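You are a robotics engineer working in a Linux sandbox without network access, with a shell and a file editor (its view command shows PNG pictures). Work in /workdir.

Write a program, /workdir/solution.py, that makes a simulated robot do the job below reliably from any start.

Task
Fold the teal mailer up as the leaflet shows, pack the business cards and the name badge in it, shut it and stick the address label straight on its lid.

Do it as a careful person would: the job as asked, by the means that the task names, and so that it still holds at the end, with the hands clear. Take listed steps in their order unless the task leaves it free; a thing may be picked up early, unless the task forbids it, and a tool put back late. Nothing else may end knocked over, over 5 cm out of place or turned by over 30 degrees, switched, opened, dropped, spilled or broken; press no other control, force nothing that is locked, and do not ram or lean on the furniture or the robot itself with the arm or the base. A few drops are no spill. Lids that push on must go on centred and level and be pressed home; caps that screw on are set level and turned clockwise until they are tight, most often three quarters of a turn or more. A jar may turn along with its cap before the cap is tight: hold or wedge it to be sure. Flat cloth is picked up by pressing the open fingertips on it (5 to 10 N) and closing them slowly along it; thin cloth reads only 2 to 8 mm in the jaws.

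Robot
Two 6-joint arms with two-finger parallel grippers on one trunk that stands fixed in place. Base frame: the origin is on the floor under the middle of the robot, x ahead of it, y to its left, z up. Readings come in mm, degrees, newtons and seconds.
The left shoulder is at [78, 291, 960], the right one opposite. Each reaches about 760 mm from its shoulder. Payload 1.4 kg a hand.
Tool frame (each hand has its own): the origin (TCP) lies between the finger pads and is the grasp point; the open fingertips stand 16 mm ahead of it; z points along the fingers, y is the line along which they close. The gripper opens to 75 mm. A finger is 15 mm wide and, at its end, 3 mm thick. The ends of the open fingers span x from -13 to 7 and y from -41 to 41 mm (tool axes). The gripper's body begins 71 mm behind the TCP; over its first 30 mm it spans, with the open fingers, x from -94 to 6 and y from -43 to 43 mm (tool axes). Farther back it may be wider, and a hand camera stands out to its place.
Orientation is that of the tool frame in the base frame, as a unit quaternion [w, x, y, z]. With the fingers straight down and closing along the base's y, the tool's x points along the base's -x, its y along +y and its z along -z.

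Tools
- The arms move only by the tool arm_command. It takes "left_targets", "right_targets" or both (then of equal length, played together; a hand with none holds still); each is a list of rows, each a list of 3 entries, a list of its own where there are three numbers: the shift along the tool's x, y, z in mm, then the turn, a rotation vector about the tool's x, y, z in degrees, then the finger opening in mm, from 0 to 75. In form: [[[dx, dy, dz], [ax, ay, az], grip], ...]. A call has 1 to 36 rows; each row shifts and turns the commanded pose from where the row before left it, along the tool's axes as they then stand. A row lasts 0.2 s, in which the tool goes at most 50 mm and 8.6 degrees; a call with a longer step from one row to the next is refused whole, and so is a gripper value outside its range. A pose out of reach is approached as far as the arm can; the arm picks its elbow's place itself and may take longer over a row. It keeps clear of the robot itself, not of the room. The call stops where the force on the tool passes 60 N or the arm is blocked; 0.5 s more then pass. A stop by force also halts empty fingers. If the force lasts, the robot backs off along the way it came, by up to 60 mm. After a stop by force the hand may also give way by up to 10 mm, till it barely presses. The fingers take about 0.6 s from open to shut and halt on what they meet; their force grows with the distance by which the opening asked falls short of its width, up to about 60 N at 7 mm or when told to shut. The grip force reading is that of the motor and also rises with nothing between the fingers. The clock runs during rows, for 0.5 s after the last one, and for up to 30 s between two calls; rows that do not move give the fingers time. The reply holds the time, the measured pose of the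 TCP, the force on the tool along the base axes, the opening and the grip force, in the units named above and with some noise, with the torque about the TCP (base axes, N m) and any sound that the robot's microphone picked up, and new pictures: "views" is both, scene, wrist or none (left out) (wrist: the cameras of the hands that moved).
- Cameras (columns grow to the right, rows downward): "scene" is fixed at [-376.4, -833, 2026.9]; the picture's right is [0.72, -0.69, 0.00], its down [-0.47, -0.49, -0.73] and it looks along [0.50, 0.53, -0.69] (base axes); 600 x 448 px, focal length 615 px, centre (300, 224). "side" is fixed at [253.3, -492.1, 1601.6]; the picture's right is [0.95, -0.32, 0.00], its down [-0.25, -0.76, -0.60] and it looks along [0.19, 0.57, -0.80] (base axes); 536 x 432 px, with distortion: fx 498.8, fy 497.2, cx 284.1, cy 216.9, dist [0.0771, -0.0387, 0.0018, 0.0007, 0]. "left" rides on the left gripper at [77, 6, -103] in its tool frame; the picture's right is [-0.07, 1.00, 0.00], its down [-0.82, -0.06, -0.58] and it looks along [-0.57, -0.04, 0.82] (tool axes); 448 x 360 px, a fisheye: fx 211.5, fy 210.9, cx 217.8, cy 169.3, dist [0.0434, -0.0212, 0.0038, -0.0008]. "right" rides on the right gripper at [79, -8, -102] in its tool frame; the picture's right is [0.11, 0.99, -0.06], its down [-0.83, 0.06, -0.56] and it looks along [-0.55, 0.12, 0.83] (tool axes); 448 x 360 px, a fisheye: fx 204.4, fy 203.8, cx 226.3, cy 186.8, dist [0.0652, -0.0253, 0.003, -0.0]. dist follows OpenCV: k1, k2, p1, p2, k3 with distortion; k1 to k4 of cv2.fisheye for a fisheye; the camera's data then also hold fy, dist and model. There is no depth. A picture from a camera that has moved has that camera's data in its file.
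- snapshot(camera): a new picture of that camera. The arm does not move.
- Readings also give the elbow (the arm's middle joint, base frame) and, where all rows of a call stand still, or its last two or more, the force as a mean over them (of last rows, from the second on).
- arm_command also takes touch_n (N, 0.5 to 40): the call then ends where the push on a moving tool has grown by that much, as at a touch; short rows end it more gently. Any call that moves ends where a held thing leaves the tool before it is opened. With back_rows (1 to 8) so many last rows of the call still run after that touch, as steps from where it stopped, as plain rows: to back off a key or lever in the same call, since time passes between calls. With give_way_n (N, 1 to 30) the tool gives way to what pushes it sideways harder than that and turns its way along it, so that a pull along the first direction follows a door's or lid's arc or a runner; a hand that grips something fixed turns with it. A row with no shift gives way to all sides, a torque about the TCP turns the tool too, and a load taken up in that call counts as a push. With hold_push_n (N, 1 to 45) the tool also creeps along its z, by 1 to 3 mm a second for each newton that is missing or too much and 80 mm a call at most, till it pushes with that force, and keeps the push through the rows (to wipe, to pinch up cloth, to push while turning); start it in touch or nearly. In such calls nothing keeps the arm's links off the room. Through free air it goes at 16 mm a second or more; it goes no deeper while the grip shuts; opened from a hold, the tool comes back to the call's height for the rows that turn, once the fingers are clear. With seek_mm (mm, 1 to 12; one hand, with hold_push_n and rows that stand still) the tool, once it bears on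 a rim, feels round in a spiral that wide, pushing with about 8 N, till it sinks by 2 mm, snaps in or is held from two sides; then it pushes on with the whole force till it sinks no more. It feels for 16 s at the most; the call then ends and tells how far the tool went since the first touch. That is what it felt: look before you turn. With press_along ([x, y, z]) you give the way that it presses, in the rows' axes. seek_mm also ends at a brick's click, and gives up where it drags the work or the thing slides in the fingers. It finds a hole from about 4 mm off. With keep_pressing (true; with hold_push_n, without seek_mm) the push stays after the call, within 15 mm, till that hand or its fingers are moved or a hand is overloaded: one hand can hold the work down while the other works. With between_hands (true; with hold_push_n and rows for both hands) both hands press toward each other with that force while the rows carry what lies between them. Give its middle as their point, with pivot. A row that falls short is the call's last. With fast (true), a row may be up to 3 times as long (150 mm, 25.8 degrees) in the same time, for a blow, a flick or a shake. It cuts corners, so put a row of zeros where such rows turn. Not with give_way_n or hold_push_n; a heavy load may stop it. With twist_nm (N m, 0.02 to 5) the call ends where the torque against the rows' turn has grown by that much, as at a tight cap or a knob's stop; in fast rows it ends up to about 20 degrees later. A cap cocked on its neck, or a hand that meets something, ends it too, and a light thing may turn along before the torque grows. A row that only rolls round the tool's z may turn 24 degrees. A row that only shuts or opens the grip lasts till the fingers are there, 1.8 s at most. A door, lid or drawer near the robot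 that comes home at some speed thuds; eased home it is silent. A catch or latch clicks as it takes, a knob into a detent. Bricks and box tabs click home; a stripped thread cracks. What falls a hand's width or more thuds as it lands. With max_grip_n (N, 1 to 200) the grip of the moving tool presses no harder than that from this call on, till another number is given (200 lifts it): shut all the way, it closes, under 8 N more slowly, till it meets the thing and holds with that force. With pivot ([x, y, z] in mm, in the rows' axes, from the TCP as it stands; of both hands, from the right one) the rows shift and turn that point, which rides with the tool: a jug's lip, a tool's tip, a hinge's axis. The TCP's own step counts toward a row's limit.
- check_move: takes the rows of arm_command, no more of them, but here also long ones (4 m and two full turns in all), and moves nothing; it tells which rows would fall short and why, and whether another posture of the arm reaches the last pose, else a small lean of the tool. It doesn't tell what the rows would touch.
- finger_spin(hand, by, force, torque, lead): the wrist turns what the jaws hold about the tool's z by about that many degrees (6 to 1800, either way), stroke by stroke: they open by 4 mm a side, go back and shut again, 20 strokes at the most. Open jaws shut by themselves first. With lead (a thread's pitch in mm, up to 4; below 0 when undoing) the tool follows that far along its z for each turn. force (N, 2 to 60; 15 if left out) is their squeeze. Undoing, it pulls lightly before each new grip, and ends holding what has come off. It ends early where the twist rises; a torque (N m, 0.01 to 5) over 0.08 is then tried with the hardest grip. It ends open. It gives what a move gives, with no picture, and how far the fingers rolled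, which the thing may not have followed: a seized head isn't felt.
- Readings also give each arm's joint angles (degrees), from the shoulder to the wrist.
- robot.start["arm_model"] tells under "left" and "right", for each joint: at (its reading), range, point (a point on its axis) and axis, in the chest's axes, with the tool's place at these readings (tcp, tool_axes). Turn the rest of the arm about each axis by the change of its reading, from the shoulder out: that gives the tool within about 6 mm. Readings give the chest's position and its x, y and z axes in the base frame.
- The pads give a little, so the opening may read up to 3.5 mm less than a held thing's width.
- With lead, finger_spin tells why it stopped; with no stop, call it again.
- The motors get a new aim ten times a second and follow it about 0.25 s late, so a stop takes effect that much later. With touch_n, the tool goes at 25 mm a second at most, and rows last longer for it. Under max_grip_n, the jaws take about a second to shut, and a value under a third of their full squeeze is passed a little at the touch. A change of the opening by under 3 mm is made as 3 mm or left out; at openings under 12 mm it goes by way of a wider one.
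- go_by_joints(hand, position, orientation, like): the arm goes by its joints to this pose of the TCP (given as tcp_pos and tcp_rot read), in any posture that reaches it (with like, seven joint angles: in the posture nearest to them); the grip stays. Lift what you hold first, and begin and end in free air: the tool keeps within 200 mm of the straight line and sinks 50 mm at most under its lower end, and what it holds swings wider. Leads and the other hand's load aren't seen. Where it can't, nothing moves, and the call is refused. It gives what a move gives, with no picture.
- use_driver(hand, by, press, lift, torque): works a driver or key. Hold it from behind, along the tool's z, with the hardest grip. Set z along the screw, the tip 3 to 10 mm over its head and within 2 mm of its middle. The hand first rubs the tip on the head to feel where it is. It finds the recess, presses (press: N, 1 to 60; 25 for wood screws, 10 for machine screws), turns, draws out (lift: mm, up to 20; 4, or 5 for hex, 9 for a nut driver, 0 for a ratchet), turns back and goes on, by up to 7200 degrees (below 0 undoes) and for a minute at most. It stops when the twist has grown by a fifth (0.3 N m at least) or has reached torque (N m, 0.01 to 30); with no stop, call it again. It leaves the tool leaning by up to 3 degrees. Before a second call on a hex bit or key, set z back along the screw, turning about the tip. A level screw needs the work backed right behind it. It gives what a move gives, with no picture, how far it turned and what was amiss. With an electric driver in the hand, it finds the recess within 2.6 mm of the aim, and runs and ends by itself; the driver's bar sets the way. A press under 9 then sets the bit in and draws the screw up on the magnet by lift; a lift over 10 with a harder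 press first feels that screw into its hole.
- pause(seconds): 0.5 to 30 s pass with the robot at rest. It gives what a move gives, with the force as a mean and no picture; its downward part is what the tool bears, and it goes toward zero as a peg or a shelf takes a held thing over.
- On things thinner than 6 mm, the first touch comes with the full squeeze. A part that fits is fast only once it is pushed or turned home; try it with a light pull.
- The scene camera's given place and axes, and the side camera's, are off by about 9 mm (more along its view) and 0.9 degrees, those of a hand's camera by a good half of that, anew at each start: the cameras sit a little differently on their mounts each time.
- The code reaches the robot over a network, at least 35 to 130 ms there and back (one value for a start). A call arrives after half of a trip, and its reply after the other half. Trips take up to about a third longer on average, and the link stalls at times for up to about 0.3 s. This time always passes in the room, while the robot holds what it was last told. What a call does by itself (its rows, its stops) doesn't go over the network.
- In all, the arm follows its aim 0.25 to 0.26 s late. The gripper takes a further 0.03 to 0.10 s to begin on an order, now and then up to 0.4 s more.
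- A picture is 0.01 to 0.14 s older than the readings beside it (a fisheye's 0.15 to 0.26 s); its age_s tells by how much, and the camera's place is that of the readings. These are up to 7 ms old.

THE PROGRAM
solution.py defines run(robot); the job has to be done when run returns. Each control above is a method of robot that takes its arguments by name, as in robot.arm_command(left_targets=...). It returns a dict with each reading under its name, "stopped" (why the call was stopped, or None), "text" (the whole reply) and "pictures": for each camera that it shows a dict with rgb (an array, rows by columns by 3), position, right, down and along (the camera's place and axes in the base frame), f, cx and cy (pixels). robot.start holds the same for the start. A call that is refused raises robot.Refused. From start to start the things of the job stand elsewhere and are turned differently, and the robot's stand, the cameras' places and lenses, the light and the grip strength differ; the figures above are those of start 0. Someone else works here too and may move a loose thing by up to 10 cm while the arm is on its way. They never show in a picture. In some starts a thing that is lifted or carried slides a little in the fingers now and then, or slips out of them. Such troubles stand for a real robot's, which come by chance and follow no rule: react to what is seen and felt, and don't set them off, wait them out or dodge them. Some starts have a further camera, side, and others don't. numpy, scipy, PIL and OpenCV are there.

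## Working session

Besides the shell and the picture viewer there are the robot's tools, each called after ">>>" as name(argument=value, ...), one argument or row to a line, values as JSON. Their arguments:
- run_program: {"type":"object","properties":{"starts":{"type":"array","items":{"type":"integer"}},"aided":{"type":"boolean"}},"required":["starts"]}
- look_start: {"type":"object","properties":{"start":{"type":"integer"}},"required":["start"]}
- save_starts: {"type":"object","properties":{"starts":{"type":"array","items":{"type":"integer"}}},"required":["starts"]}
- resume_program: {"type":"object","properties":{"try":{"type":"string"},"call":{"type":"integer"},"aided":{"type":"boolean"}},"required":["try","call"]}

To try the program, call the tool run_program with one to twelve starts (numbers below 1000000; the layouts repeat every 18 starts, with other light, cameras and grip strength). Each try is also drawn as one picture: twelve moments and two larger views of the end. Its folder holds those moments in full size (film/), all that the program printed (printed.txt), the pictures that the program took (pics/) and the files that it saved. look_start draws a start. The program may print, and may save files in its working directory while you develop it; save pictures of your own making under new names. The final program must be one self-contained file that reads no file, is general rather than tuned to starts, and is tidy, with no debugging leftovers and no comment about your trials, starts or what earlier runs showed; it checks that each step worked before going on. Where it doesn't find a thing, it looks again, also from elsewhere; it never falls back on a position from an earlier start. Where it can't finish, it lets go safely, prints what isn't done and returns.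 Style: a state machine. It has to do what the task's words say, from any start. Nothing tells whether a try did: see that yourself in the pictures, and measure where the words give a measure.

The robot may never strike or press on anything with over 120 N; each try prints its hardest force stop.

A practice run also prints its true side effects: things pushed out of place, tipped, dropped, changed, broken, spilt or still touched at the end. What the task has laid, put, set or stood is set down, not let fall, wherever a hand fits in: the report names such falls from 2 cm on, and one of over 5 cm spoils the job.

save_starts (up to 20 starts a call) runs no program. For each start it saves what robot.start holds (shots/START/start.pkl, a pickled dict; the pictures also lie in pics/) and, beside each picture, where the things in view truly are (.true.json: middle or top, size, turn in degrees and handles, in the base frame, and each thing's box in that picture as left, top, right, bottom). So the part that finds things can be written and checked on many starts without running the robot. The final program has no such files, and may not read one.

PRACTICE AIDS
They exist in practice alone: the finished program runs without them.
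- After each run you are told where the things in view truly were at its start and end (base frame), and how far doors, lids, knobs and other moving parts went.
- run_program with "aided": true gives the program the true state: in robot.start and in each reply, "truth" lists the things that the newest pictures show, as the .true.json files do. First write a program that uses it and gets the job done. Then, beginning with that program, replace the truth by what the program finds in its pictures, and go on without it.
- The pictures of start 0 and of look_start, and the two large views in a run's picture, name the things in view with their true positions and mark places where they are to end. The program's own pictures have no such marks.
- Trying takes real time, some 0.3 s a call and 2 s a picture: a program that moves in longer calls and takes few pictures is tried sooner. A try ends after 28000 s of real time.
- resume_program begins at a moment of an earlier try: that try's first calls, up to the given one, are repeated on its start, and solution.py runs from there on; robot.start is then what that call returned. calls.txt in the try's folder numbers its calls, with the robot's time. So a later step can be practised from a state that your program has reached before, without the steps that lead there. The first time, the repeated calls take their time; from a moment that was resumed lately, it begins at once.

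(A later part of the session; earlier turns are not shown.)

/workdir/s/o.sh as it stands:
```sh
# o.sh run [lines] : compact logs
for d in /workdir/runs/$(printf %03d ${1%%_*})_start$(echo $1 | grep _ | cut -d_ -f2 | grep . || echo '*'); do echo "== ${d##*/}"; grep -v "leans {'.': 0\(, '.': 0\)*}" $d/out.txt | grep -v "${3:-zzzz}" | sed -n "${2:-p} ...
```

>>> run_program(
  starts=[5,16,13,10],
  aided=true,
)

```text
start 5: the program ran to its end; ended at 509 s after 290 calls; force stops 0; side effects: none; picture: runs/065_start5/film.png
truly, at the start (base frame, mm): teal mailer middle [428.0, 38.0, 754.0], turned -95.0 degrees; business cards middle [471.0, -292.0, 762.0], turned 172.0 degrees; teal mailer inside top [432.0, 38.0, 755.0], turned -95.0 degrees; name badge middle [328.0, -326.0, 761.0], turned 157.0 degrees; address label middle [622.0, 307.0, 828.0], turned -91.0 degrees; teal mailer right front ear middle [334.0, -76.0, 754.0], turned to -0.0 degrees (shut 90.0, open 0.0); teal mailer right inner wall middle [410.0, -153.0, 754.0], turned to 0.0 degrees (shut 90.0, open 0.0); teal mailer right wall top middle [413.0, -122.0, 754.0], turned to 0.0 degrees (shut 90.0, open 0.0); teal mailer right outer wall middle [416.0, -91.0, 754.0], turned to 0.0 degrees (shut 90.0, open 0.0); teal mailer front wall middle [345.0, 46.0, 754.0], turned to 0.0 degrees (shut 90.0, open 0.0); teal mailer right back ear middle [498.0, -92.0, 754.0], turned to 0.0 degrees (shut 90.0, open 0.0); teal mailer back wall middle [512.0, 30.0, 754.0], turned to -0.0 degrees (shut 90.0, open 0.0); teal mailer right lid wing middle [585.0, -91.0, 754.0], turned to 0.0 degrees (shut 90.0, open 0.0); teal mailer left front ear middle [358.0, 168.0, 754.0],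 turned to -0.0 degrees (shut 90.0, open 0.0); teal mailer left inner wall middle [446.0, 229.0, 754.0], turned to 0.0 degrees (shut 90.0, open 0.0); teal mailer lid middle [594.0, 22.0, 754.0], turned to -0.0 degrees (shut 90.0, open 0.0)
truly, at the end (base frame, mm): teal mailer middle [390.0, 9.0, 754.0], turned -99.0 degrees; business cards middle [625.0, -396.0, 762.0], turned 171.0 degrees; teal mailer inside top [394.0, 8.0, 755.0], turned -99.0 degrees; name badge middle [301.0, -329.0, 761.0], turned 161.0 degrees; address label middle [622.0, 307.0, 828.0], turned -91.0 degrees; teal mailer left back ear middle [491.0, 117.0, 754.0], turned to 0.0 degrees (shut 90.0, open 0.0); teal mailer right back ear middle [452.0, -125.0, 754.0], turned to 0.0 degrees (shut 90.0, open 0.0); teal mailer left lid wing middle [574.0, 95.0, 754.0], turned to -0.0 degrees (shut 90.0, open 0.0); teal mailer left outer wall middle [410.0, 137.0, 754.0], turned to 0.0 degrees (shut 90.0, open 0.0); teal mailer right lid wing middle [538.0, -130.0, 754.0], turned to 0.9 degrees (shut 90.0, open 0.0); teal mailer back wall middle [473.0, -4.0, 754.0], turned to -0.0 degrees (shut 90.0, open 0.0); teal mailer left wall top middle [415.0, 168.0, 754.0], turned to 0.2 degrees (shut 90.0, open 0.0); teal mailer lid middle [555.0, -17.0, 754.0], turned to 0.0 degrees (shut 90.0, open 0.0); teal mailer left inner wall middle [420.0, 199.0, 754.0], turned to 0.2 degrees (shut 90.0, open 0.0); teal mailer right outer wall middle [369.0, -119.0, 754.0], turned to 0.3 degrees (shut 90.0, open 0.0); teal mailer left front ear middle [336.0, 142.0, 774.0], turned to -0.0 degrees (shut 90.0, open 0.0)
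truly, parts that move: teal mailer right front ear turns from 90 (shut) to 0 (open) degrees: -0 at the start, -0 to 1.2 on the way, 1.2 at the end; teal mailer right inner wall turns from 90 (shut) to 0 (open) degrees: 0 at the start, 0 to 0 on the way, -0 at the end; teal mailer right wall top turns from 90 (shut) to 0 (open) degrees: 0 at the start, 0 to 0 on the way, -0 at the end; teal mailer right outer wall turns from 90 (shut) to 0 (open) degrees: 0 at the start, 0 to 2 on the way, 0.3 at the end; teal mailer front wall turns from 90 (shut) to 0 (open) degrees: 0 at the start, 0 to 82.3 on the way, 46.8 at the end; teal mailer right back ear turns from 90 (shut) to 0 (open) degrees: 0 at the start, 0 to 1.9 on the way, 0 at the end; teal mailer back wall turns from 90 (shut) to 0 (open) degrees: -0 at the start, -0 to -0 on the way, -0 at the end; teal mailer right lid wing turns from 90 (shut) to 0 (open) degrees: 0 at the start, 0 to 1.7 on the way, 0.9 at the end

start 16: the program ran to its end; ended at 384 s after 240 calls; force stops 0; side effects: none; picture: runs/065_start16/film.png
truly, at the start (base frame, mm): teal mailer middle [382.0, -102.0, 749.0], turned -94.0 degrees; business cards middle [408.0, -388.0, 757.0], turned -72.0 degrees; teal mailer inside top [386.0, -102.0, 750.0], turned -94.0 degrees; name badge middle [514.0, -302.0, 756.0], turned -98.0 degrees; address label middle [452.0, 235.0, 823.0], turned -63.0 degrees; teal mailer left front ear middle [309.0, 27.0, 749.0], turned to -0.0 degrees (shut 90.0, open 0.0); teal mailer right wall top middle [370.0, -262.0, 749.0], turned to 0.0 degrees (shut 90.0, open 0.0); teal mailer right inner wall middle [368.0, -293.0, 749.0], turned to 0.0 degrees (shut 90.0, open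 0.0); teal mailer right front ear middle [291.0, -218.0, 749.0], turned to -0.0 degrees (shut 90.0, open 0.0); teal mailer right outer wall middle [373.0, -231.0, 749.0], turned to 0.0 degrees (shut 90.0, open 0.0); teal mailer front wall middle [299.0, -95.0, 749.0], turned to 0.0 degrees (shut 90.0, open 0.0); teal mailer left outer wall middle [392.0, 28.0, 749.0], turned to 0.0 degrees (shut 90.0, open 0.0); teal mailer left wall top middle [394.0, 59.0, 749.0], turned to 0.0 degrees (shut 90.0, open 0.0); teal mailer right back ear middle [456.0, -230.0, 749.0], turned to 0.0 degrees (shut 90.0, open 0.0); teal mailer left inner wall middle [397.0, 90.0, 749.0], turned to 0.0 degrees (shut 90.0, open 0.0); teal mailer left back ear middle [474.0, 14.0, 749.0], turned to 0.0 degrees (shut 90.0, open 0.0)
truly, at the end (base frame, mm): teal mailer middle [366.0, 4.0, 749.0], turned -83.0 degrees; business cards middle [540.0, -433.0, 757.0], turned -14.0 degrees; teal mailer inside top [370.0, 4.0, 750.0], turned -83.0 degrees; name badge middle [342.0, -416.0, 756.0], turned 158.0 degrees; address label middle [452.0, 235.0, 823.0], turned -63.0 degrees; teal mailer left back ear middle [434.0, 135.0, 749.0], turned to 1.3 degrees (shut 90.0, open 0.0); teal mailer right back ear middle [463.0, -108.0, 749.0], turned to 0.0 degrees (shut 90.0, open 0.0); teal mailer left lid wing middle [520.0, 137.0, 749.0], turned to 1.4 degrees (shut 90.0, open 0.0); teal mailer back wall middle [450.0, 14.0, 749.0], turned to -0.0 degrees (shut 90.0, open 0.0); teal mailer right outer wall middle [382.0, -125.0, 749.0], turned to 0.0 degrees (shut 90.0, open 0.0); teal mailer right lid wing middle [547.0, -90.0, 749.0], turned to 0.0 degrees (shut 90.0, open 0.0); teal mailer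 right wall top middle [385.0, -156.0, 749.0], turned to 0.0 degrees (shut 90.0, open 0.0); teal mailer lid middle [532.0, 23.0, 749.0], turned to 0.0 degrees (shut 90.0, open 0.0); teal mailer left outer wall middle [351.0, 133.0, 749.0], turned to 0.6 degrees (shut 90.0, open 0.0); label feeder middle [491.0, 256.0, 785.0], turned -63.0 degrees; teal mailer right inner wall middle [389.0, -187.0, 749.0], turned to 0.0 degrees (shut 90.0, open 0.0)
truly, parts that move: teal mailer left front ear turns from 90 (shut) to 0 (open) degrees: -0 at the start, -0 to 1.3 on the way, 1.3 at the end; teal mailer right wall top turns from 90 (shut) to 0 (open) degrees: 0 at the start, 0 to 0 on the way, 0 at the end; teal mailer right inner wall turns from 90 (shut) to 0 (open) degrees: 0 at the start, 0 to 0 on the way, 0 at the end; teal mailer right front ear turns from 90 (shut) to 0 (open) degrees: -0 at the start, -0 to -0 on the way, 0 at the end; teal mailer right outer wall turns from 90 (shut) to 0 (open) degrees: 0 at the start, 0 to 0 on the way, 0 at the end; teal mailer front wall turns from 90 (shut) to 0 (open) degrees: 0 at the start, 0 to 15.3 on the way, 15.3 at the end; teal mailer left outer wall turns from 90 (shut) to 0 (open) degrees: 0 at the start, 0 to 0.6 on the way, 0.6 at the end; teal mailer left wall top turns from 90 (shut) to 0 (open) degrees: 0 at the start, 0 to 0 on the way, 0 at the end

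start 13: the program ran to its end; ended at 832 s after 442 calls; force stops 0; side effects: none; picture: runs/065_start13/film.png
truly, at the start (base frame, mm): teal mailer middle [425.0, 39.0, 751.0], turned 134.0 degrees; business cards middle [621.0, -413.0, 759.0], turned 14.0 degrees; teal mailer inside top [422.0, 36.0, 752.0], turned 134.0 degrees; name badge middle [422.0, -337.0, 758.0], turned -51.0 degrees; address label middle [456.0, 261.0, 825.0], turned -99.0 degrees; name slat middle [386.0, -547.0, 766.0], turned -88.0 degrees; name slat middle [420.0, -529.0, 766.0], turned -88.0 degrees; name slat middle [456.0, -544.0, 766.0], turned -88.0 degrees; teal mailer right inner wall middle [292.0, 178.0, 751.0], turned to 0.0 degrees (shut 90.0, open 0.0); label feeder middle [500.0, 254.0, 788.0], turned -99.0 degrees; slat holder middle [474.0, -543.0, 757.0], turned -88.0 degrees; name slat middle [491.0, -543.0, 766.0], turned -88.0 degrees; teal mailer right front ear middle [400.0, 185.0, 751.0], turned to -0.0 degrees (shut 90.0, open 0.0); teal mailer right wall top middle [314.0, 156.0, 751.0], turned to 0.0 degrees (shut 90.0, open 0.0); teal mailer right outer wall middle [335.0, 133.0, 751.0], turned to 0.0 degrees (shut 90.0, open 0.0); name slat middle [527.0, -541.0, 766.0], turned -88.0 degrees
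truly, at the end (base frame, mm): teal mailer middle [407.0, -2.0, 751.0], turned -76.0 degrees; business cards middle [362.0, -382.0, 759.0], turned -15.0 degrees; teal mailer inside top [411.0, -1.0, 752.0], turned -76.0 degrees; name badge middle [470.0, -413.0, 758.0], turned -15.0 degrees; address label middle [456.0, 261.0, 825.0], turned -99.0 degrees; teal mailer right back ear middle [517.0, -101.0, 751.0], turned to 0.4 degrees (shut 90.0, open 0.0); teal mailer right wall top middle [446.0, -158.0, 752.0], turned to 0.1 degrees (shut 90.0, open 0.0); teal mailer right outer wall middle [438.0, -128.0, 751.0], turned to 0.6 degrees (shut 90.0, open 0.0); teal mailer right inner wall middle [453.0, -188.0, 752.0], turned to -0.0 degrees (shut 90.0, open 0.0); teal mailer right front ear middle [368.0, -138.0, 774.0], turned to 0.1 degrees (shut 90.0, open 0.0); teal mailer left back ear middle [458.0, 137.0, 752.0], turned to 1.2 degrees (shut 90.0, open 0.0); teal mailer right lid wing middle [598.0, -72.0, 755.0], turned to 10.6 degrees (shut 90.0, open 0.0); label feeder middle [500.0, 254.0, 788.0], turned -99.0 degrees; teal mailer left lid wing middle [543.0, 149.0, 752.0], turned to 1.2 degrees (shut 90.0, open 0.0); teal mailer back wall middle [489.0, 18.0, 751.0], turned to -0.0 degrees (shut 90.0, open 0.0); teal mailer lid middle [569.0, 38.0, 751.0], turned to 0.1 degrees (shut 90.0, open 0.0)
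truly, parts that move: teal mailer right inner wall turns from 90 (shut) to 0 (open) degrees: 0 at the start, -0.1 to 0.1 on the way, -0 at the end; teal mailer right front ear turns from 90 (shut) to 0 (open) degrees: -0 at the start, -0 to 0.1 on the way, 0.1 at the end; teal mailer right wall top turns from 90 (shut) to 0 (open) degrees: 0 at the start, 0 to 0.3 on the way, 0.1 at the end; teal mailer right outer wall turns from 90 (shut) to 0 (open) degrees: 0 at the start, -0.3 to 0.8 on the way, 0.6 at the end; teal mailer left lid wing turns from 90 (shut) to 0 (open) degrees: 0 at the start, 0 to 1.2 on the way, 1.2 at the end; teal mailer tuck flap turns from 90 (shut) to 0 (open) degrees: -0 at the start, -0 to 0.9 on the way, 0.3 at the end; teal mailer front wall turns from 90 (shut) to 0 (open) degrees: 0 at the start, 0 to 95.1 on the way, 55 at the end; teal mailer right back ear turns from 90 (shut) to 0 (open) degrees: 0 at the start, -1.5 to 0.9 on the way, 0.4 at the end

start 10: the program ran to its end; ended at 441 s after 270 calls; force stops 0; side effects: none; picture: runs/065_start10/film.png
truly, at the start (base frame, mm): teal mailer middle [409.0, 124.0, 760.0], turned -37.0 degrees; business cards middle [565.0, -170.0, 769.0], turned 87.0 degrees; teal mailer inside top [411.0, 127.0, 761.0], turned -37.0 degrees; name badge middle [459.0, -226.0, 767.0], turned -128.0 degrees; address label middle [327.0, 411.0, 835.0], turned -78.0 degrees; teal mailer front wall middle [359.0, 56.0, 760.0], turned to 0.0 degrees (shut 90.0, open 0.0); teal mailer left front ear middle [262.0, 130.0, 760.0], turned to -0.0 degrees (shut 90.0, open 0.0); teal mailer left outer wall middle [305.0, 201.0, 760.0], turned to 0.0 degrees (shut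 90.0, open 0.0); teal mailer left wall top middle [279.0, 220.0, 760.0], turned to 0.0 degrees (shut 90.0, open 0.0); teal mailer left inner wall middle [255.0, 238.0, 760.0], turned to 0.0 degrees (shut 90.0, open 0.0); teal mailer left back ear middle [360.0, 263.0, 760.0], turned to 0.0 degrees (shut 90.0, open 0.0); teal mailer right front ear middle [458.0, -16.0, 760.0], turned to -0.0 degrees (shut 90.0, open 0.0); teal mailer back wall middle [459.0, 191.0, 760.0], turned to -0.0 degrees (shut 90.0, open 0.0); teal mailer left lid wing middle [418.0, 327.0, 760.0], turned to 0.0 degrees (shut 90.0, open 0.0); teal mailer right outer wall middle [513.0, 46.0, 760.0], turned to 0.0 degrees (shut 90.0, open 0.0); teal mailer lid middle [508.0, 258.0, 760.0], turned to -0.0 degrees (shut 90.0, open 0.0)
truly, at the end (base frame, mm): teal mailer middle [357.0, -135.0, 760.0], turned -89.0 degrees; business cards middle [615.0, -309.0, 769.0], turned -1.0 degrees; teal mailer inside top [361.0, -135.0, 761.0], turned -89.0 degrees; name badge middle [345.0, -607.0, 767.0], turned 133.0 degrees; address label middle [327.0, 411.0, 835.0], turned -78.0 degrees; teal mailer left front ear middle [283.0, -14.0, 782.0], turned to 0.0 degrees (shut 90.0, open 0.0); teal mailer front wall middle [285.0, -137.0, 783.0], turned to 53.6 degrees (shut 90.0, open 0.0); teal mailer left outer wall middle [354.0, -5.0, 760.0], turned to 0.0 degrees (shut 90.0, open 0.0); teal mailer left wall top middle [354.0, 26.0, 760.0], turned to 0.0 degrees (shut 90.0, open 0.0); teal mailer left inner wall middle [353.0, 57.0, 760.0], turned to 0.0 degrees (shut 90.0, open 0.0); teal mailer right back ear middle [441.0, -256.0, 761.0], turned to 1.4 degrees (shut 90.0, open 0.0); teal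 mailer right lid wing middle [527.0, -246.0, 761.0], turned to 1.4 degrees (shut 90.0, open 0.0); teal mailer left back ear middle [437.0, -11.0, 760.0], turned to 0.0 degrees (shut 90.0, open 0.0); teal mailer right outer wall middle [359.0, -265.0, 761.0], turned to 0.8 degrees (shut 90.0, open 0.0); teal mailer right wall top middle [360.0, -297.0, 761.0], turned to 0.0 degrees (shut 90.0, open 0.0); teal mailer right inner wall middle [360.0, -327.0, 762.0], turned to -0.0 degrees (shut 90.0, open 0.0)
truly, parts that move: teal mailer front wall turns from 90 (shut) to 0 (open) degrees: 0 at the start, 0 to 92.9 on the way, 53.6 at the end; teal mailer left front ear turns from 90 (shut) to 0 (open) degrees: -0 at the start, -0 to -0 on the way, 0 at the end; teal mailer left outer wall turns from 90 (shut) to 0 (open) degrees: 0 at the start, 0 to 0 on the way, 0 at the end; teal mailer left wall top turns from 90 (shut) to 0 (open) degrees: 0 at the start, 0 to 0 on the way, 0 at the end; teal mailer left inner wall turns from 90 (shut) to 0 (open) degrees: 0 at the start, 0 to 0 on the way, 0 at the end; teal mailer left back ear turns from 90 (shut) to 0 (open) degrees: 0 at the start, 0 to 0 on the way, 0 at the end; teal mailer right front ear turns from 90 (shut) to 0 (open) degrees: -0 at the start, -0 to 0.5 on the way, 0.5 at the end; teal mailer back wall turns from 90 (shut) to 0 (open) degrees: -0 at the start, -0 to -0 on the way, -0 at the end
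```

```bash
cd /workdir/s; sh o.sh 65_5 p "site\|easiest\|leans\|aside"
```

```text
== 065_start5
#0 t0 survey
 M 420,38,756/-95 edge [379.4 477.7 755.1] -9.7
#146 t229 lay_out_blank
 T 380,-2,756/-100 
#159 t270 lay_out_blank
 .164 r e-2,-2,2 w56.0 M-2,1/0/0 
 .168 l e-9,-16,-8 w74.9 M-7,34/-16/2 fr=40
 .172 l e1,-1,1 w74.9 M-5,36/-17/0 fr=20
 .175 r e-1,-1,-1 w56.0 M-5,35/-17/0 fr=20
 T 415,-3,756/-117 fr=20
#179 t312 lay_out_blank
 .184 r e-2,-2,2 w56.0 M-3,1/0/0 
 .190 l e-9,-13,-2 w74.9 M1,25/-13/0 fr=56
 .194 l e-1,-1,1 w74.9 M1,25/-13/0 fr=30
 .197 r e0,0,1 w56.0 M0,23/-13/0 fr=30
 T 435,-14,756/-130 fr=30
#201 t356 lay_out_blank
 .205 r e0,0,1 w56.0 M-2,1/0/0 
 .210 l e-7,-11,2 w74.9 M-1,18/-9/0 fr=68
 .214 l e0,-1,0 w74.9 M-1,18/-9/0 fr=38
 .217 r e0,-2,0 w56.0 M-1,18/-9/0 fr=38
 T 449,-25,756/-139 fr=38
#221 t401 lay_out_blank
 .226 r e2,-2,1 w56.0 M-3,0/0/0 
 ~#228 business cards [ 467 -304 762] 175 0
 .230 l e-3,-8,1 w74.9 M-2,11/-6/0 fr=82
 .234 l e1,0,0 w74.9 M-2,11/-6/0 fr=47
 .237 r e1,0,-1 w56.0 M-2,11/-6/0 fr=47
 T 459,-32,756/-145 fr=47
#241 t444 lay_out_blank
 .248 r e-1,0,-1 w0.0 M0,0/0/0 
 ~#249 business cards [ 385 -304 762] 176 0
 ~#249 name badge [ 303 -329 761] 161 0
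 .251 r e-2,1,0 w0.0 M0,0/0/0 
 .257 r e0,0,1 w74.6 M0,0/0/0 
 .261 r e-3,0,-1 w59.5 M0,0/0/0 
 .264 r e-3,0,-1 w54.1 M0,0/0/0 
 .268 r e0,-1,0 w54.1 M0,0/0/0 
 .271 r e-2,0,0 w54.1 M0,0/0/0 
 .274 r e-3,1,-2 w68.2 M0,0/0/0 
 T 381,9,756/-99 
Not finished: stopped at the step "lay_out_blank".
#290 t509 real 434 cpu 32
```

```bash
cd /workdir/s && wc -l *.py && cat 70_moves.py
```

```text
   139 10_head.py
   110 20_arm.py
    93 30_mailer.py
   181 40_vision.py
   101 42_things.py
    57 45_calib.py
    51 50_bench.py
    41 52_map.py
   241 60_motion.py
   161 65_eyes.py
   249 70_moves.py
    71 72_handling.py
    87 74_worker.py
   106 76_shove.py
   361 80_job.py
     7 a.py
    25 chk.py
   112 dev.py
     8 ed.py
    47 mock.py
    47 off.py
    15 sh.py
    14 x.py
  2324 total
# ------------------------------------------------------------------- moves in the mailer's frame

Step = namedtuple('Step', 'hand ways routed width rest folds', defaults=(False, None, 0, {}))
Step.__doc__ = """Part of a script. routed: the first waypoint is reached on a planned way. width: the
opening that has to be read after it. rest: seconds to wait then. folds: the creases' new angles."""
ONE_WALL, DOUBLE_WALL = (0.4, 5.0), (3.0, 16.0)
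SPRING = 0.58           # the part of a bend that stays in a crease
FIRST_PEAK = 118        # leaves the front wall low enough for the lid to swing over it
SET_TIME = 12           # how long a crease is held overbent


def tip(x, y, z, along, camera=(0, -1, 0)):
    """A fingertip pose, by its place, the way the fingers point and the side the camera is on."""
    return shift(x, y, z) @ facing(along, camera)


def down(newtons):
    return 0, 0, -newtons


def leaning(hand, x, y, z, lean):
    """A pose with the jaws closing along y and the hand leaning out to its own side."""
    return tip(x, y, z, (-SIDE[hand] * lean, 0, -1), (SIDE[hand], 0, 0))


def hold_down(hand, x, y, opening):
    """Steps that press the card to the bench, and that leave it."""
    high, low, on = (leaning(hand, SIDE[hand] * x, y, z, 0.8) for z in (70, 9, 1))
    return ([Step(hand, [Way(high, opening), Way(low, opening, speed=20), Way(on, opening), Way(on, opening, down(11))], True)],
            [Step(hand, [Way(on, opening), Way(high, opening, speed=20)])])


def pinch(hand, pose, opening=34, distance=60):
    return [Step(hand, [Way(pose @ shift(0, 0, -distance), opening), Way(pose, opening)] + [Way(pose)] * 4, True, ONE_WALL)]


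def unpinch(hand, pose, opening=26, distance=60):
    return [Step(hand, [Way(pose)] + [Way(pose, opening)] * 3 + [Way(pose @ shift(0, 0, -distance), opening, speed=18)])]


def on_front_wall(hand, angle):
    return shift(0, -HALF_DEPTH, 0) @ turn(X, 90 - angle) @ leaning(hand, SIDE[hand] * 52, 0, 32, 0.75)


def carry_script(hand, mailer, move):
    """Takes the mailer by its front wall and sets it down so much farther on."""
    hold, raised = on_front_wall(hand, mailer['front']), shift(0, 0, 5)
    return pinch(hand, hold) + [Step(hand, [Way(raised @ hold), Way(raised @ move @ hold)], width=ONE_WALL)] + unpinch(hand, move @ hold)


def first_fold_script(hand, mailer, tilt):
    """The flat of one open finger, tilted like a ramp, takes the jutting edge of the front wall up and over."""
    depth = min(26, (WIDE_OPEN * sin(tilt) - 5) / cos(tilt))

    def at(angle, push=0.0, out=0.0, above=0.0):
        edge = place(shift(SIDE[hand] * 45, -HALF_DEPTH - out, above) @ turn(X, -angle) @ shift(0, -WALL, 0))
        slope = min(tilt, 90 - angle)
        pose = shift(*edge) @ shift(0, depth * sin(slope), -depth * cos(slope)) @ turn(X, max(slope, 0)) @ leaning(hand, 0, WIDE_OPEN / 2, 0, 0.6)
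        return Way(pose, WIDE_OPEN, (0, push, 0), 8)

    hold, leave = hold_down(OTHER[hand], 82, 26, 56)
    start, rest = max(mailer['front'], 0), 66
    return hold + [Step(hand, [at(start, 0, 24, depth + 20), at(start, 0, 11), at(start, 1.5)]
                        + [at(a, np.interp(a, (20, 80), (1.5, 0.5))) for a in np.linspace(start, FIRST_PEAK, 10)], True, rest=SET_TIME),
                   Step(hand, [at(90), at(rest, 0, 14), at(rest, 0, 20, 55)], folds={'front': rest})] + leave


def front_script(hand, mailer, peak, rest):
    """A fingertip bends the front wall over, while the other hand holds the blank."""
    def at(angle, above=0.0):
        point = shift(-SIDE[hand] * 30, -HALF_DEPTH, above) @ turn(X, -angle) @ shift(0, -40, -3)
        return Way(tip(*place(point), (-SIDE[hand] * 0.55, 0.3, -1), (SIDE[hand], 0, 0)), speed=10)

    hold, leave = hold_down(OTHER[hand], 180, 10, 64)
    start = mailer['front'] - 32
    return hold + [Step(hand, [at(start, 55)] + [at(a) for a in np.linspace(start, peak, 10)], True, rest=SET_TIME),
                   Step(hand, [at(a) for a in np.linspace(peak, rest - 30, 5)] + [at(rest - 30, 50)], folds={'front': rest})] + leave


def under_flap(hand, angle, x=60, above=0.0):
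    radius, s, ahead = 188, SIDE[hand], np.interp(angle, (60, 90), (0.45, 0.1))
    return tip(s * x, HALF_DEPTH + radius * cos(angle) + 8 * sin(angle), radius * sin(angle) - 20 * max(cos(angle), 0) + above,
               (-s * 0.7, ahead, -0.6), (-s * ahead, -0.7, 0))


def lift_lid_script(hand, mailer):
    """One hand tips the blank up by its front wall, so that the other gets under the flap and raises it."""
    other, s = OTHER[hand], SIDE[hand]
    wall = on_front_wall(other, mailer['front'])
    tipped = shift(-s * 220, 0, 3) @ turn(Y, -s * 7.5) @ shift(s * 220, 0, 0) @ wall
    hold, leave = hold_down(other, 55, -5, 40)
    return (pinch(other, wall)
            + [Step(hand, [Way(under_flap(hand, 8, 122, 70))], True),
               Step(hand, [Way(under_flap(hand, 8, 122))]),
               Step(other, [Way(tipped, speed=9)], width=ONE_WALL),
               Step(hand, [Way(under_flap(hand, 8))]),
               Step(other, [Way(wall, speed=9)])]
            + unpinch(other, wall) + hold
            + [Step(hand, [Way(under_flap(hand, a), speed=16) for a in range(16, 89, 12)], rest=6),
               Step(hand, [Way(under_flap(hand, a), speed=20) for a in (70, 50, 30)] + [Way(under_flap(hand, 30, 125))], folds={'back': 40})]
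            + leave)


def back_script(hand, mailer, peak, rest):
    """Bends the back wall over, with the lid as a lever."""
    hold, leave = hold_down(OTHER[hand], 192, 5, 60)
    start = max(mailer['back'] - 8, 9)
    return hold + [Step(hand, [Way(under_flap(hand, start, 135)), Way(under_flap(hand, start))]
                        + [Way(under_flap(hand, a), speed=20) for a in np.linspace(start, peak, 12)], True, rest=SET_TIME + 8),
                   Step(hand, [Way(under_flap(hand, a), speed=20) for a in np.linspace(peak, rest - 20, 8)]
                        + [Way(under_flap(hand, rest - 20, 135), speed=20)], folds={'back': rest})] + leave


def ear_steps(hand, end, start, peak):
    """A fingertip sweeps an ear round its crease, low down where the card is stiffest."""
    s, k = SIDE[hand], {'front': -1, 'back': 1}[end]

    def at(angle, out=0.0, above=0.0):
        if end == 'front':
            along = -s * 0.8, np.interp(angle, (60, 132), (0.75, 0.35)), -1
        else:
            along = -s * np.interp(angle, (100, 130), (0.9, 0.45)), np.interp(angle, (30, 62, 100, 130), (0.1, 0.6, 0.8, 1.1)), -1
        radius = np.interp(angle, (100, 132), (38, 42))
        return Way(tip(s * (98.4 + radius * cos(angle) + out), k * (HALF_DEPTH - radius * sin(angle)), 12 + above, along), speed=10)

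    first = start - 36
    return [Step(hand, [at(first, 60, 22), at(first, 35)] + [at(a) for a in np.linspace(first, peak, 8)], True, rest=SET_TIME),
            Step(hand, [at(a) for a in np.linspace(peak, 55, 4)] + [at(55, 60, 22)], folds={f'{hand} {end} ear': 90})]


def ears_script(hand, mailer, peaks):
    other = OTHER[hand]
    wall, upright = on_front_wall(other, mailer['front']), on_front_wall(other, 88)
    steps = pinch(other, wall) + [Step(other, [Way(upright, force=down(5))])]
    for end, peak in peaks.items():
        steps += ear_steps(hand, end, mailer[f'{hand} {end} ear'], peak)
    return steps + unpinch(other, wall)


def astride_side(hand, x, z, lean):
    """A pose with the jaws closing across a side wall, leaning out by so many degrees."""
    return tip(SIDE[hand] * x, 0, z, (-SIDE[hand] * sin(lean), 0.4, -cos(lean)))


def side_script(hand, mailer):
    """Gets under a side panel, stands it up and rolls its inner half down over the ears."""
    other, s = OTHER[hand], SIDE[hand]
    wall, upright = on_front_wall(other, mailer['front']), on_front_wall(other, 89)

    def under(angle, radius=95.0):
        return Way(astride_side(hand, 103 + radius * cos(angle), radius * sin(angle), np.interp(angle, (40, 75), (63, 50))))

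    def fork(lean, opening, z):
        return [Way(astride_side(hand, 102 - opening / 2 * cos(lean), z + opening / 2 * sin(lean), lean), opening, speed=8)] * 3

    steps, start = pinch(other, wall), 40
    if mailer[f'{hand} outer'] < 35:
        edge, roll = (HALF_WIDTH, 19) if mailer[f'{other} outer'] > 45 else (220, 13)
        rolled = shift(-s * edge, 0, 0) @ turn(Y, -s * roll) @ shift(s * edge, 0, 0)
        steps += [Step(hand, [Way(astride_side(hand, 246, 64, 63))], True),
                  Step(other, [Way(upright), Way(rolled @ upright, speed=7)], width=ONE_WALL),
                  Step(hand, [under(start)])]
    else:
        start = mailer[f'{hand} outer'] - 20
        steps += [Step(hand, [under(start, 150), under(start)], True)]
    return steps + [
        Step(other, [Way(upright, speed=6), Way(upright, force=down(5))], width=ONE_WALL),
        Step(hand, [under(a) for a in np.linspace(start, 90, 5)] + fork(50, 50, 45) + fork(25, 50, 45) + fork(5, 48, 40)
             + fork(0, 38, 28) + fork(0, 25, 29), folds={f'{hand} outer': 90, f'{hand} top': 87, f'{hand} inner': 93})
    ] + unpinch(other, upright) + [Step(other, [Way(leaning(other, -s * 170, -60, 120, 0.75), 26, speed=24)])]


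def lever_steps(hand):
    """Squeezes the doubled side wall and leans on it more and more, which shears its tabs into their slots."""
    return [Step(hand, [Way(astride_side(hand, 98, 31, 2), speed=8)] * 5, width=DOUBLE_WALL)] + [
        Step(hand, [Way(astride_side(hand, 98 + 1.3 * lean, 31, -lean), 0, down(min(0.55 * lean, 15)), 8)])
        for lean in (13, 20, 26, 31, 35, 39, 43, 47)]


def leave_side(hand, opening):
    return [Step(hand, [Way(astride_side(hand, 98, 34, 0), opening), Way(shift(0, -22, 0) @ astride_side(hand, 98, 90, 0), opening, speed=18)])]


def on_lid(hand, x, beyond, lean, lid=-3.0, twist=0.0):
    """A pinch on the raised lid, so far beyond the flap's crease."""
    crease = shift(SIDE[hand] * x, HALF_DEPTH + 1, WALL) @ turn(X, lid) @ shift(0, 0, LID_DEPTH)
    return crease @ turn(X, twist) @ leaning(hand, 0, 0, beyond, lean)


def wing_script(hand, mailer, peak):
    """One hand steadies the lid while the other's fingertip sweeps a wing round."""
    other, s = OTHER[hand], SIDE[hand]
    lid = mailer['back'] + mailer['lid'] - 90

    def at(angle, radius=36.0):
        heading = 17 + 0.4 * max(0, angle - 40)
        return Way(tip(s * (LID_HALF_WIDTH + radius * cos(angle)), 61 - radius * sin(angle), 120,
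                       (-s * cos(heading), sin(heading), -0.4)), speed=10)

    first = mailer[f'{hand} wing'] - 45
    clear, hold = on_lid(other, 120, 36, 1.2, lid), on_lid(other, 55, -14, 1.2, lid)
    return [Step(other, [Way(clear, 45), Way(hold, 45)] + [Way(hold)] * 4 + [Way(on_lid(other, 55, -14, 1.2), force=down(3))], True, ONE_WALL),
            Step(hand, [Way(shift(s * 55, 0, 0) @ at(first, 42).pose), at(first, 42)] + [at(a) for a in np.linspace(first + 20, peak, 9)],
                 True, rest=SET_TIME),
            Step(hand, [at(150), at(120, 42), at(85, 50), at(60, 90)], folds={f'{hand} wing': 97}),
            Step(other, [Way(hold)] + [Way(hold, 45)] * 3 + [Way(clear, 45, speed=18)])]


def flap_script(hand, mailer, peak):
    """Pinches the tuck flap and twists it forward."""
    def at(twist, lid=mailer['back'] + mailer['lid'] - 90):
        return on_lid(hand, 15, 16, 1.0, lid, twist)

    start, rest = mailer['flap'], 0.57 * peak
    bend = [Way(at(twist, np.interp(twist, (0, 60, 110), (-3, -12, -24))), 0, down(3), 8) for twist in np.linspace(start, peak, 5)]
    return (pinch(hand, at(start), 45, 85) + [Step(hand, bend, width=ONE_WALL, rest=SET_TIME, folds={'flap': rest})]
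            + unpinch(hand, at(rest), 20, 75))


def shut_script(hand, mailer):
    """One finger behind the lid and one on the flap steer both down, while the other hand backs the box."""
    hinge = shift(-SIDE[hand] * 20, HALF_DEPTH, WALL)

    def by_flap(lid, flap, tilt, opening, push=0.0, above=0.0):
        near = place(hinge @ turn(X, lid) @ shift(0, 0, LID_DEPTH) @ turn(X, flap) @ shift(0, 2, 38))
        return Way(shift(*near + above * UP) @ turn(X, tilt) @ leaning(hand, 0, opening / 2, 0, 0.3), opening, (0, push, 0), 7)

    def by_lid(lid, force=(0, 0, 0), above=0.0):
        far = place(hinge @ turn(X, lid) @ shift(0, 2, LID_DEPTH - 37))
        return Way(shift(*far + above * UP) @ leaning(hand, 0, -28, 0, 0.3), 56, force, 7 + above / 6)

    def behind(x, gap, z, push=0.0):
        return Way(tip(-s * x, HALF_DEPTH + 7 + gap, z, (s * 0.9, -0.1, -1)), 0, (0, -push, 0))

    other, s, flap, lid = OTHER[hand], SIDE[hand], mailer['flap'], mailer['back'] + mailer['lid'] - 90
    stages = [stage for stage in ((2, 112, 5, 42), (20, 115, 15, 38, 0.5), (45, 115, 25, 39, 1.2), (58, 115, 30, 41, 1.6)) if stage[0] > lid - 8]
    stages.append((70, 115, 32, 44, 1.6))
    return [Step(other, [behind(150, 30, 50), behind(35, 14, 12), behind(35, 0, 12, 0.3)], True),
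            Step(hand, [by_flap(lid, flap, stages[0][2], 46 + lid / 2, above=above) for above in (35, 0)] + [by_flap(*stage) for stage in stages], True),
            Step(hand, [by_lid(75, (0, 0.6, 0)), by_lid(92), by_lid(92, down(6))], rest=SET_TIME),
            Step(hand, [by_lid(92), by_lid(92, above=70)], folds={'lid': 88, 'flap': 92}),
            Step(other, [behind(35, 14, 12), behind(150, 30, 50)])]


def press_steps(hand, x, y, push, z=WALL + 2):
    high, on = (leaning(hand, x, y, z + above, 0.6) for above in (40, 0))
    return [Step(hand, [Way(high), Way(on), Way(on, force=down(push)), Way(on), Way(high, speed=20)], True)]
```

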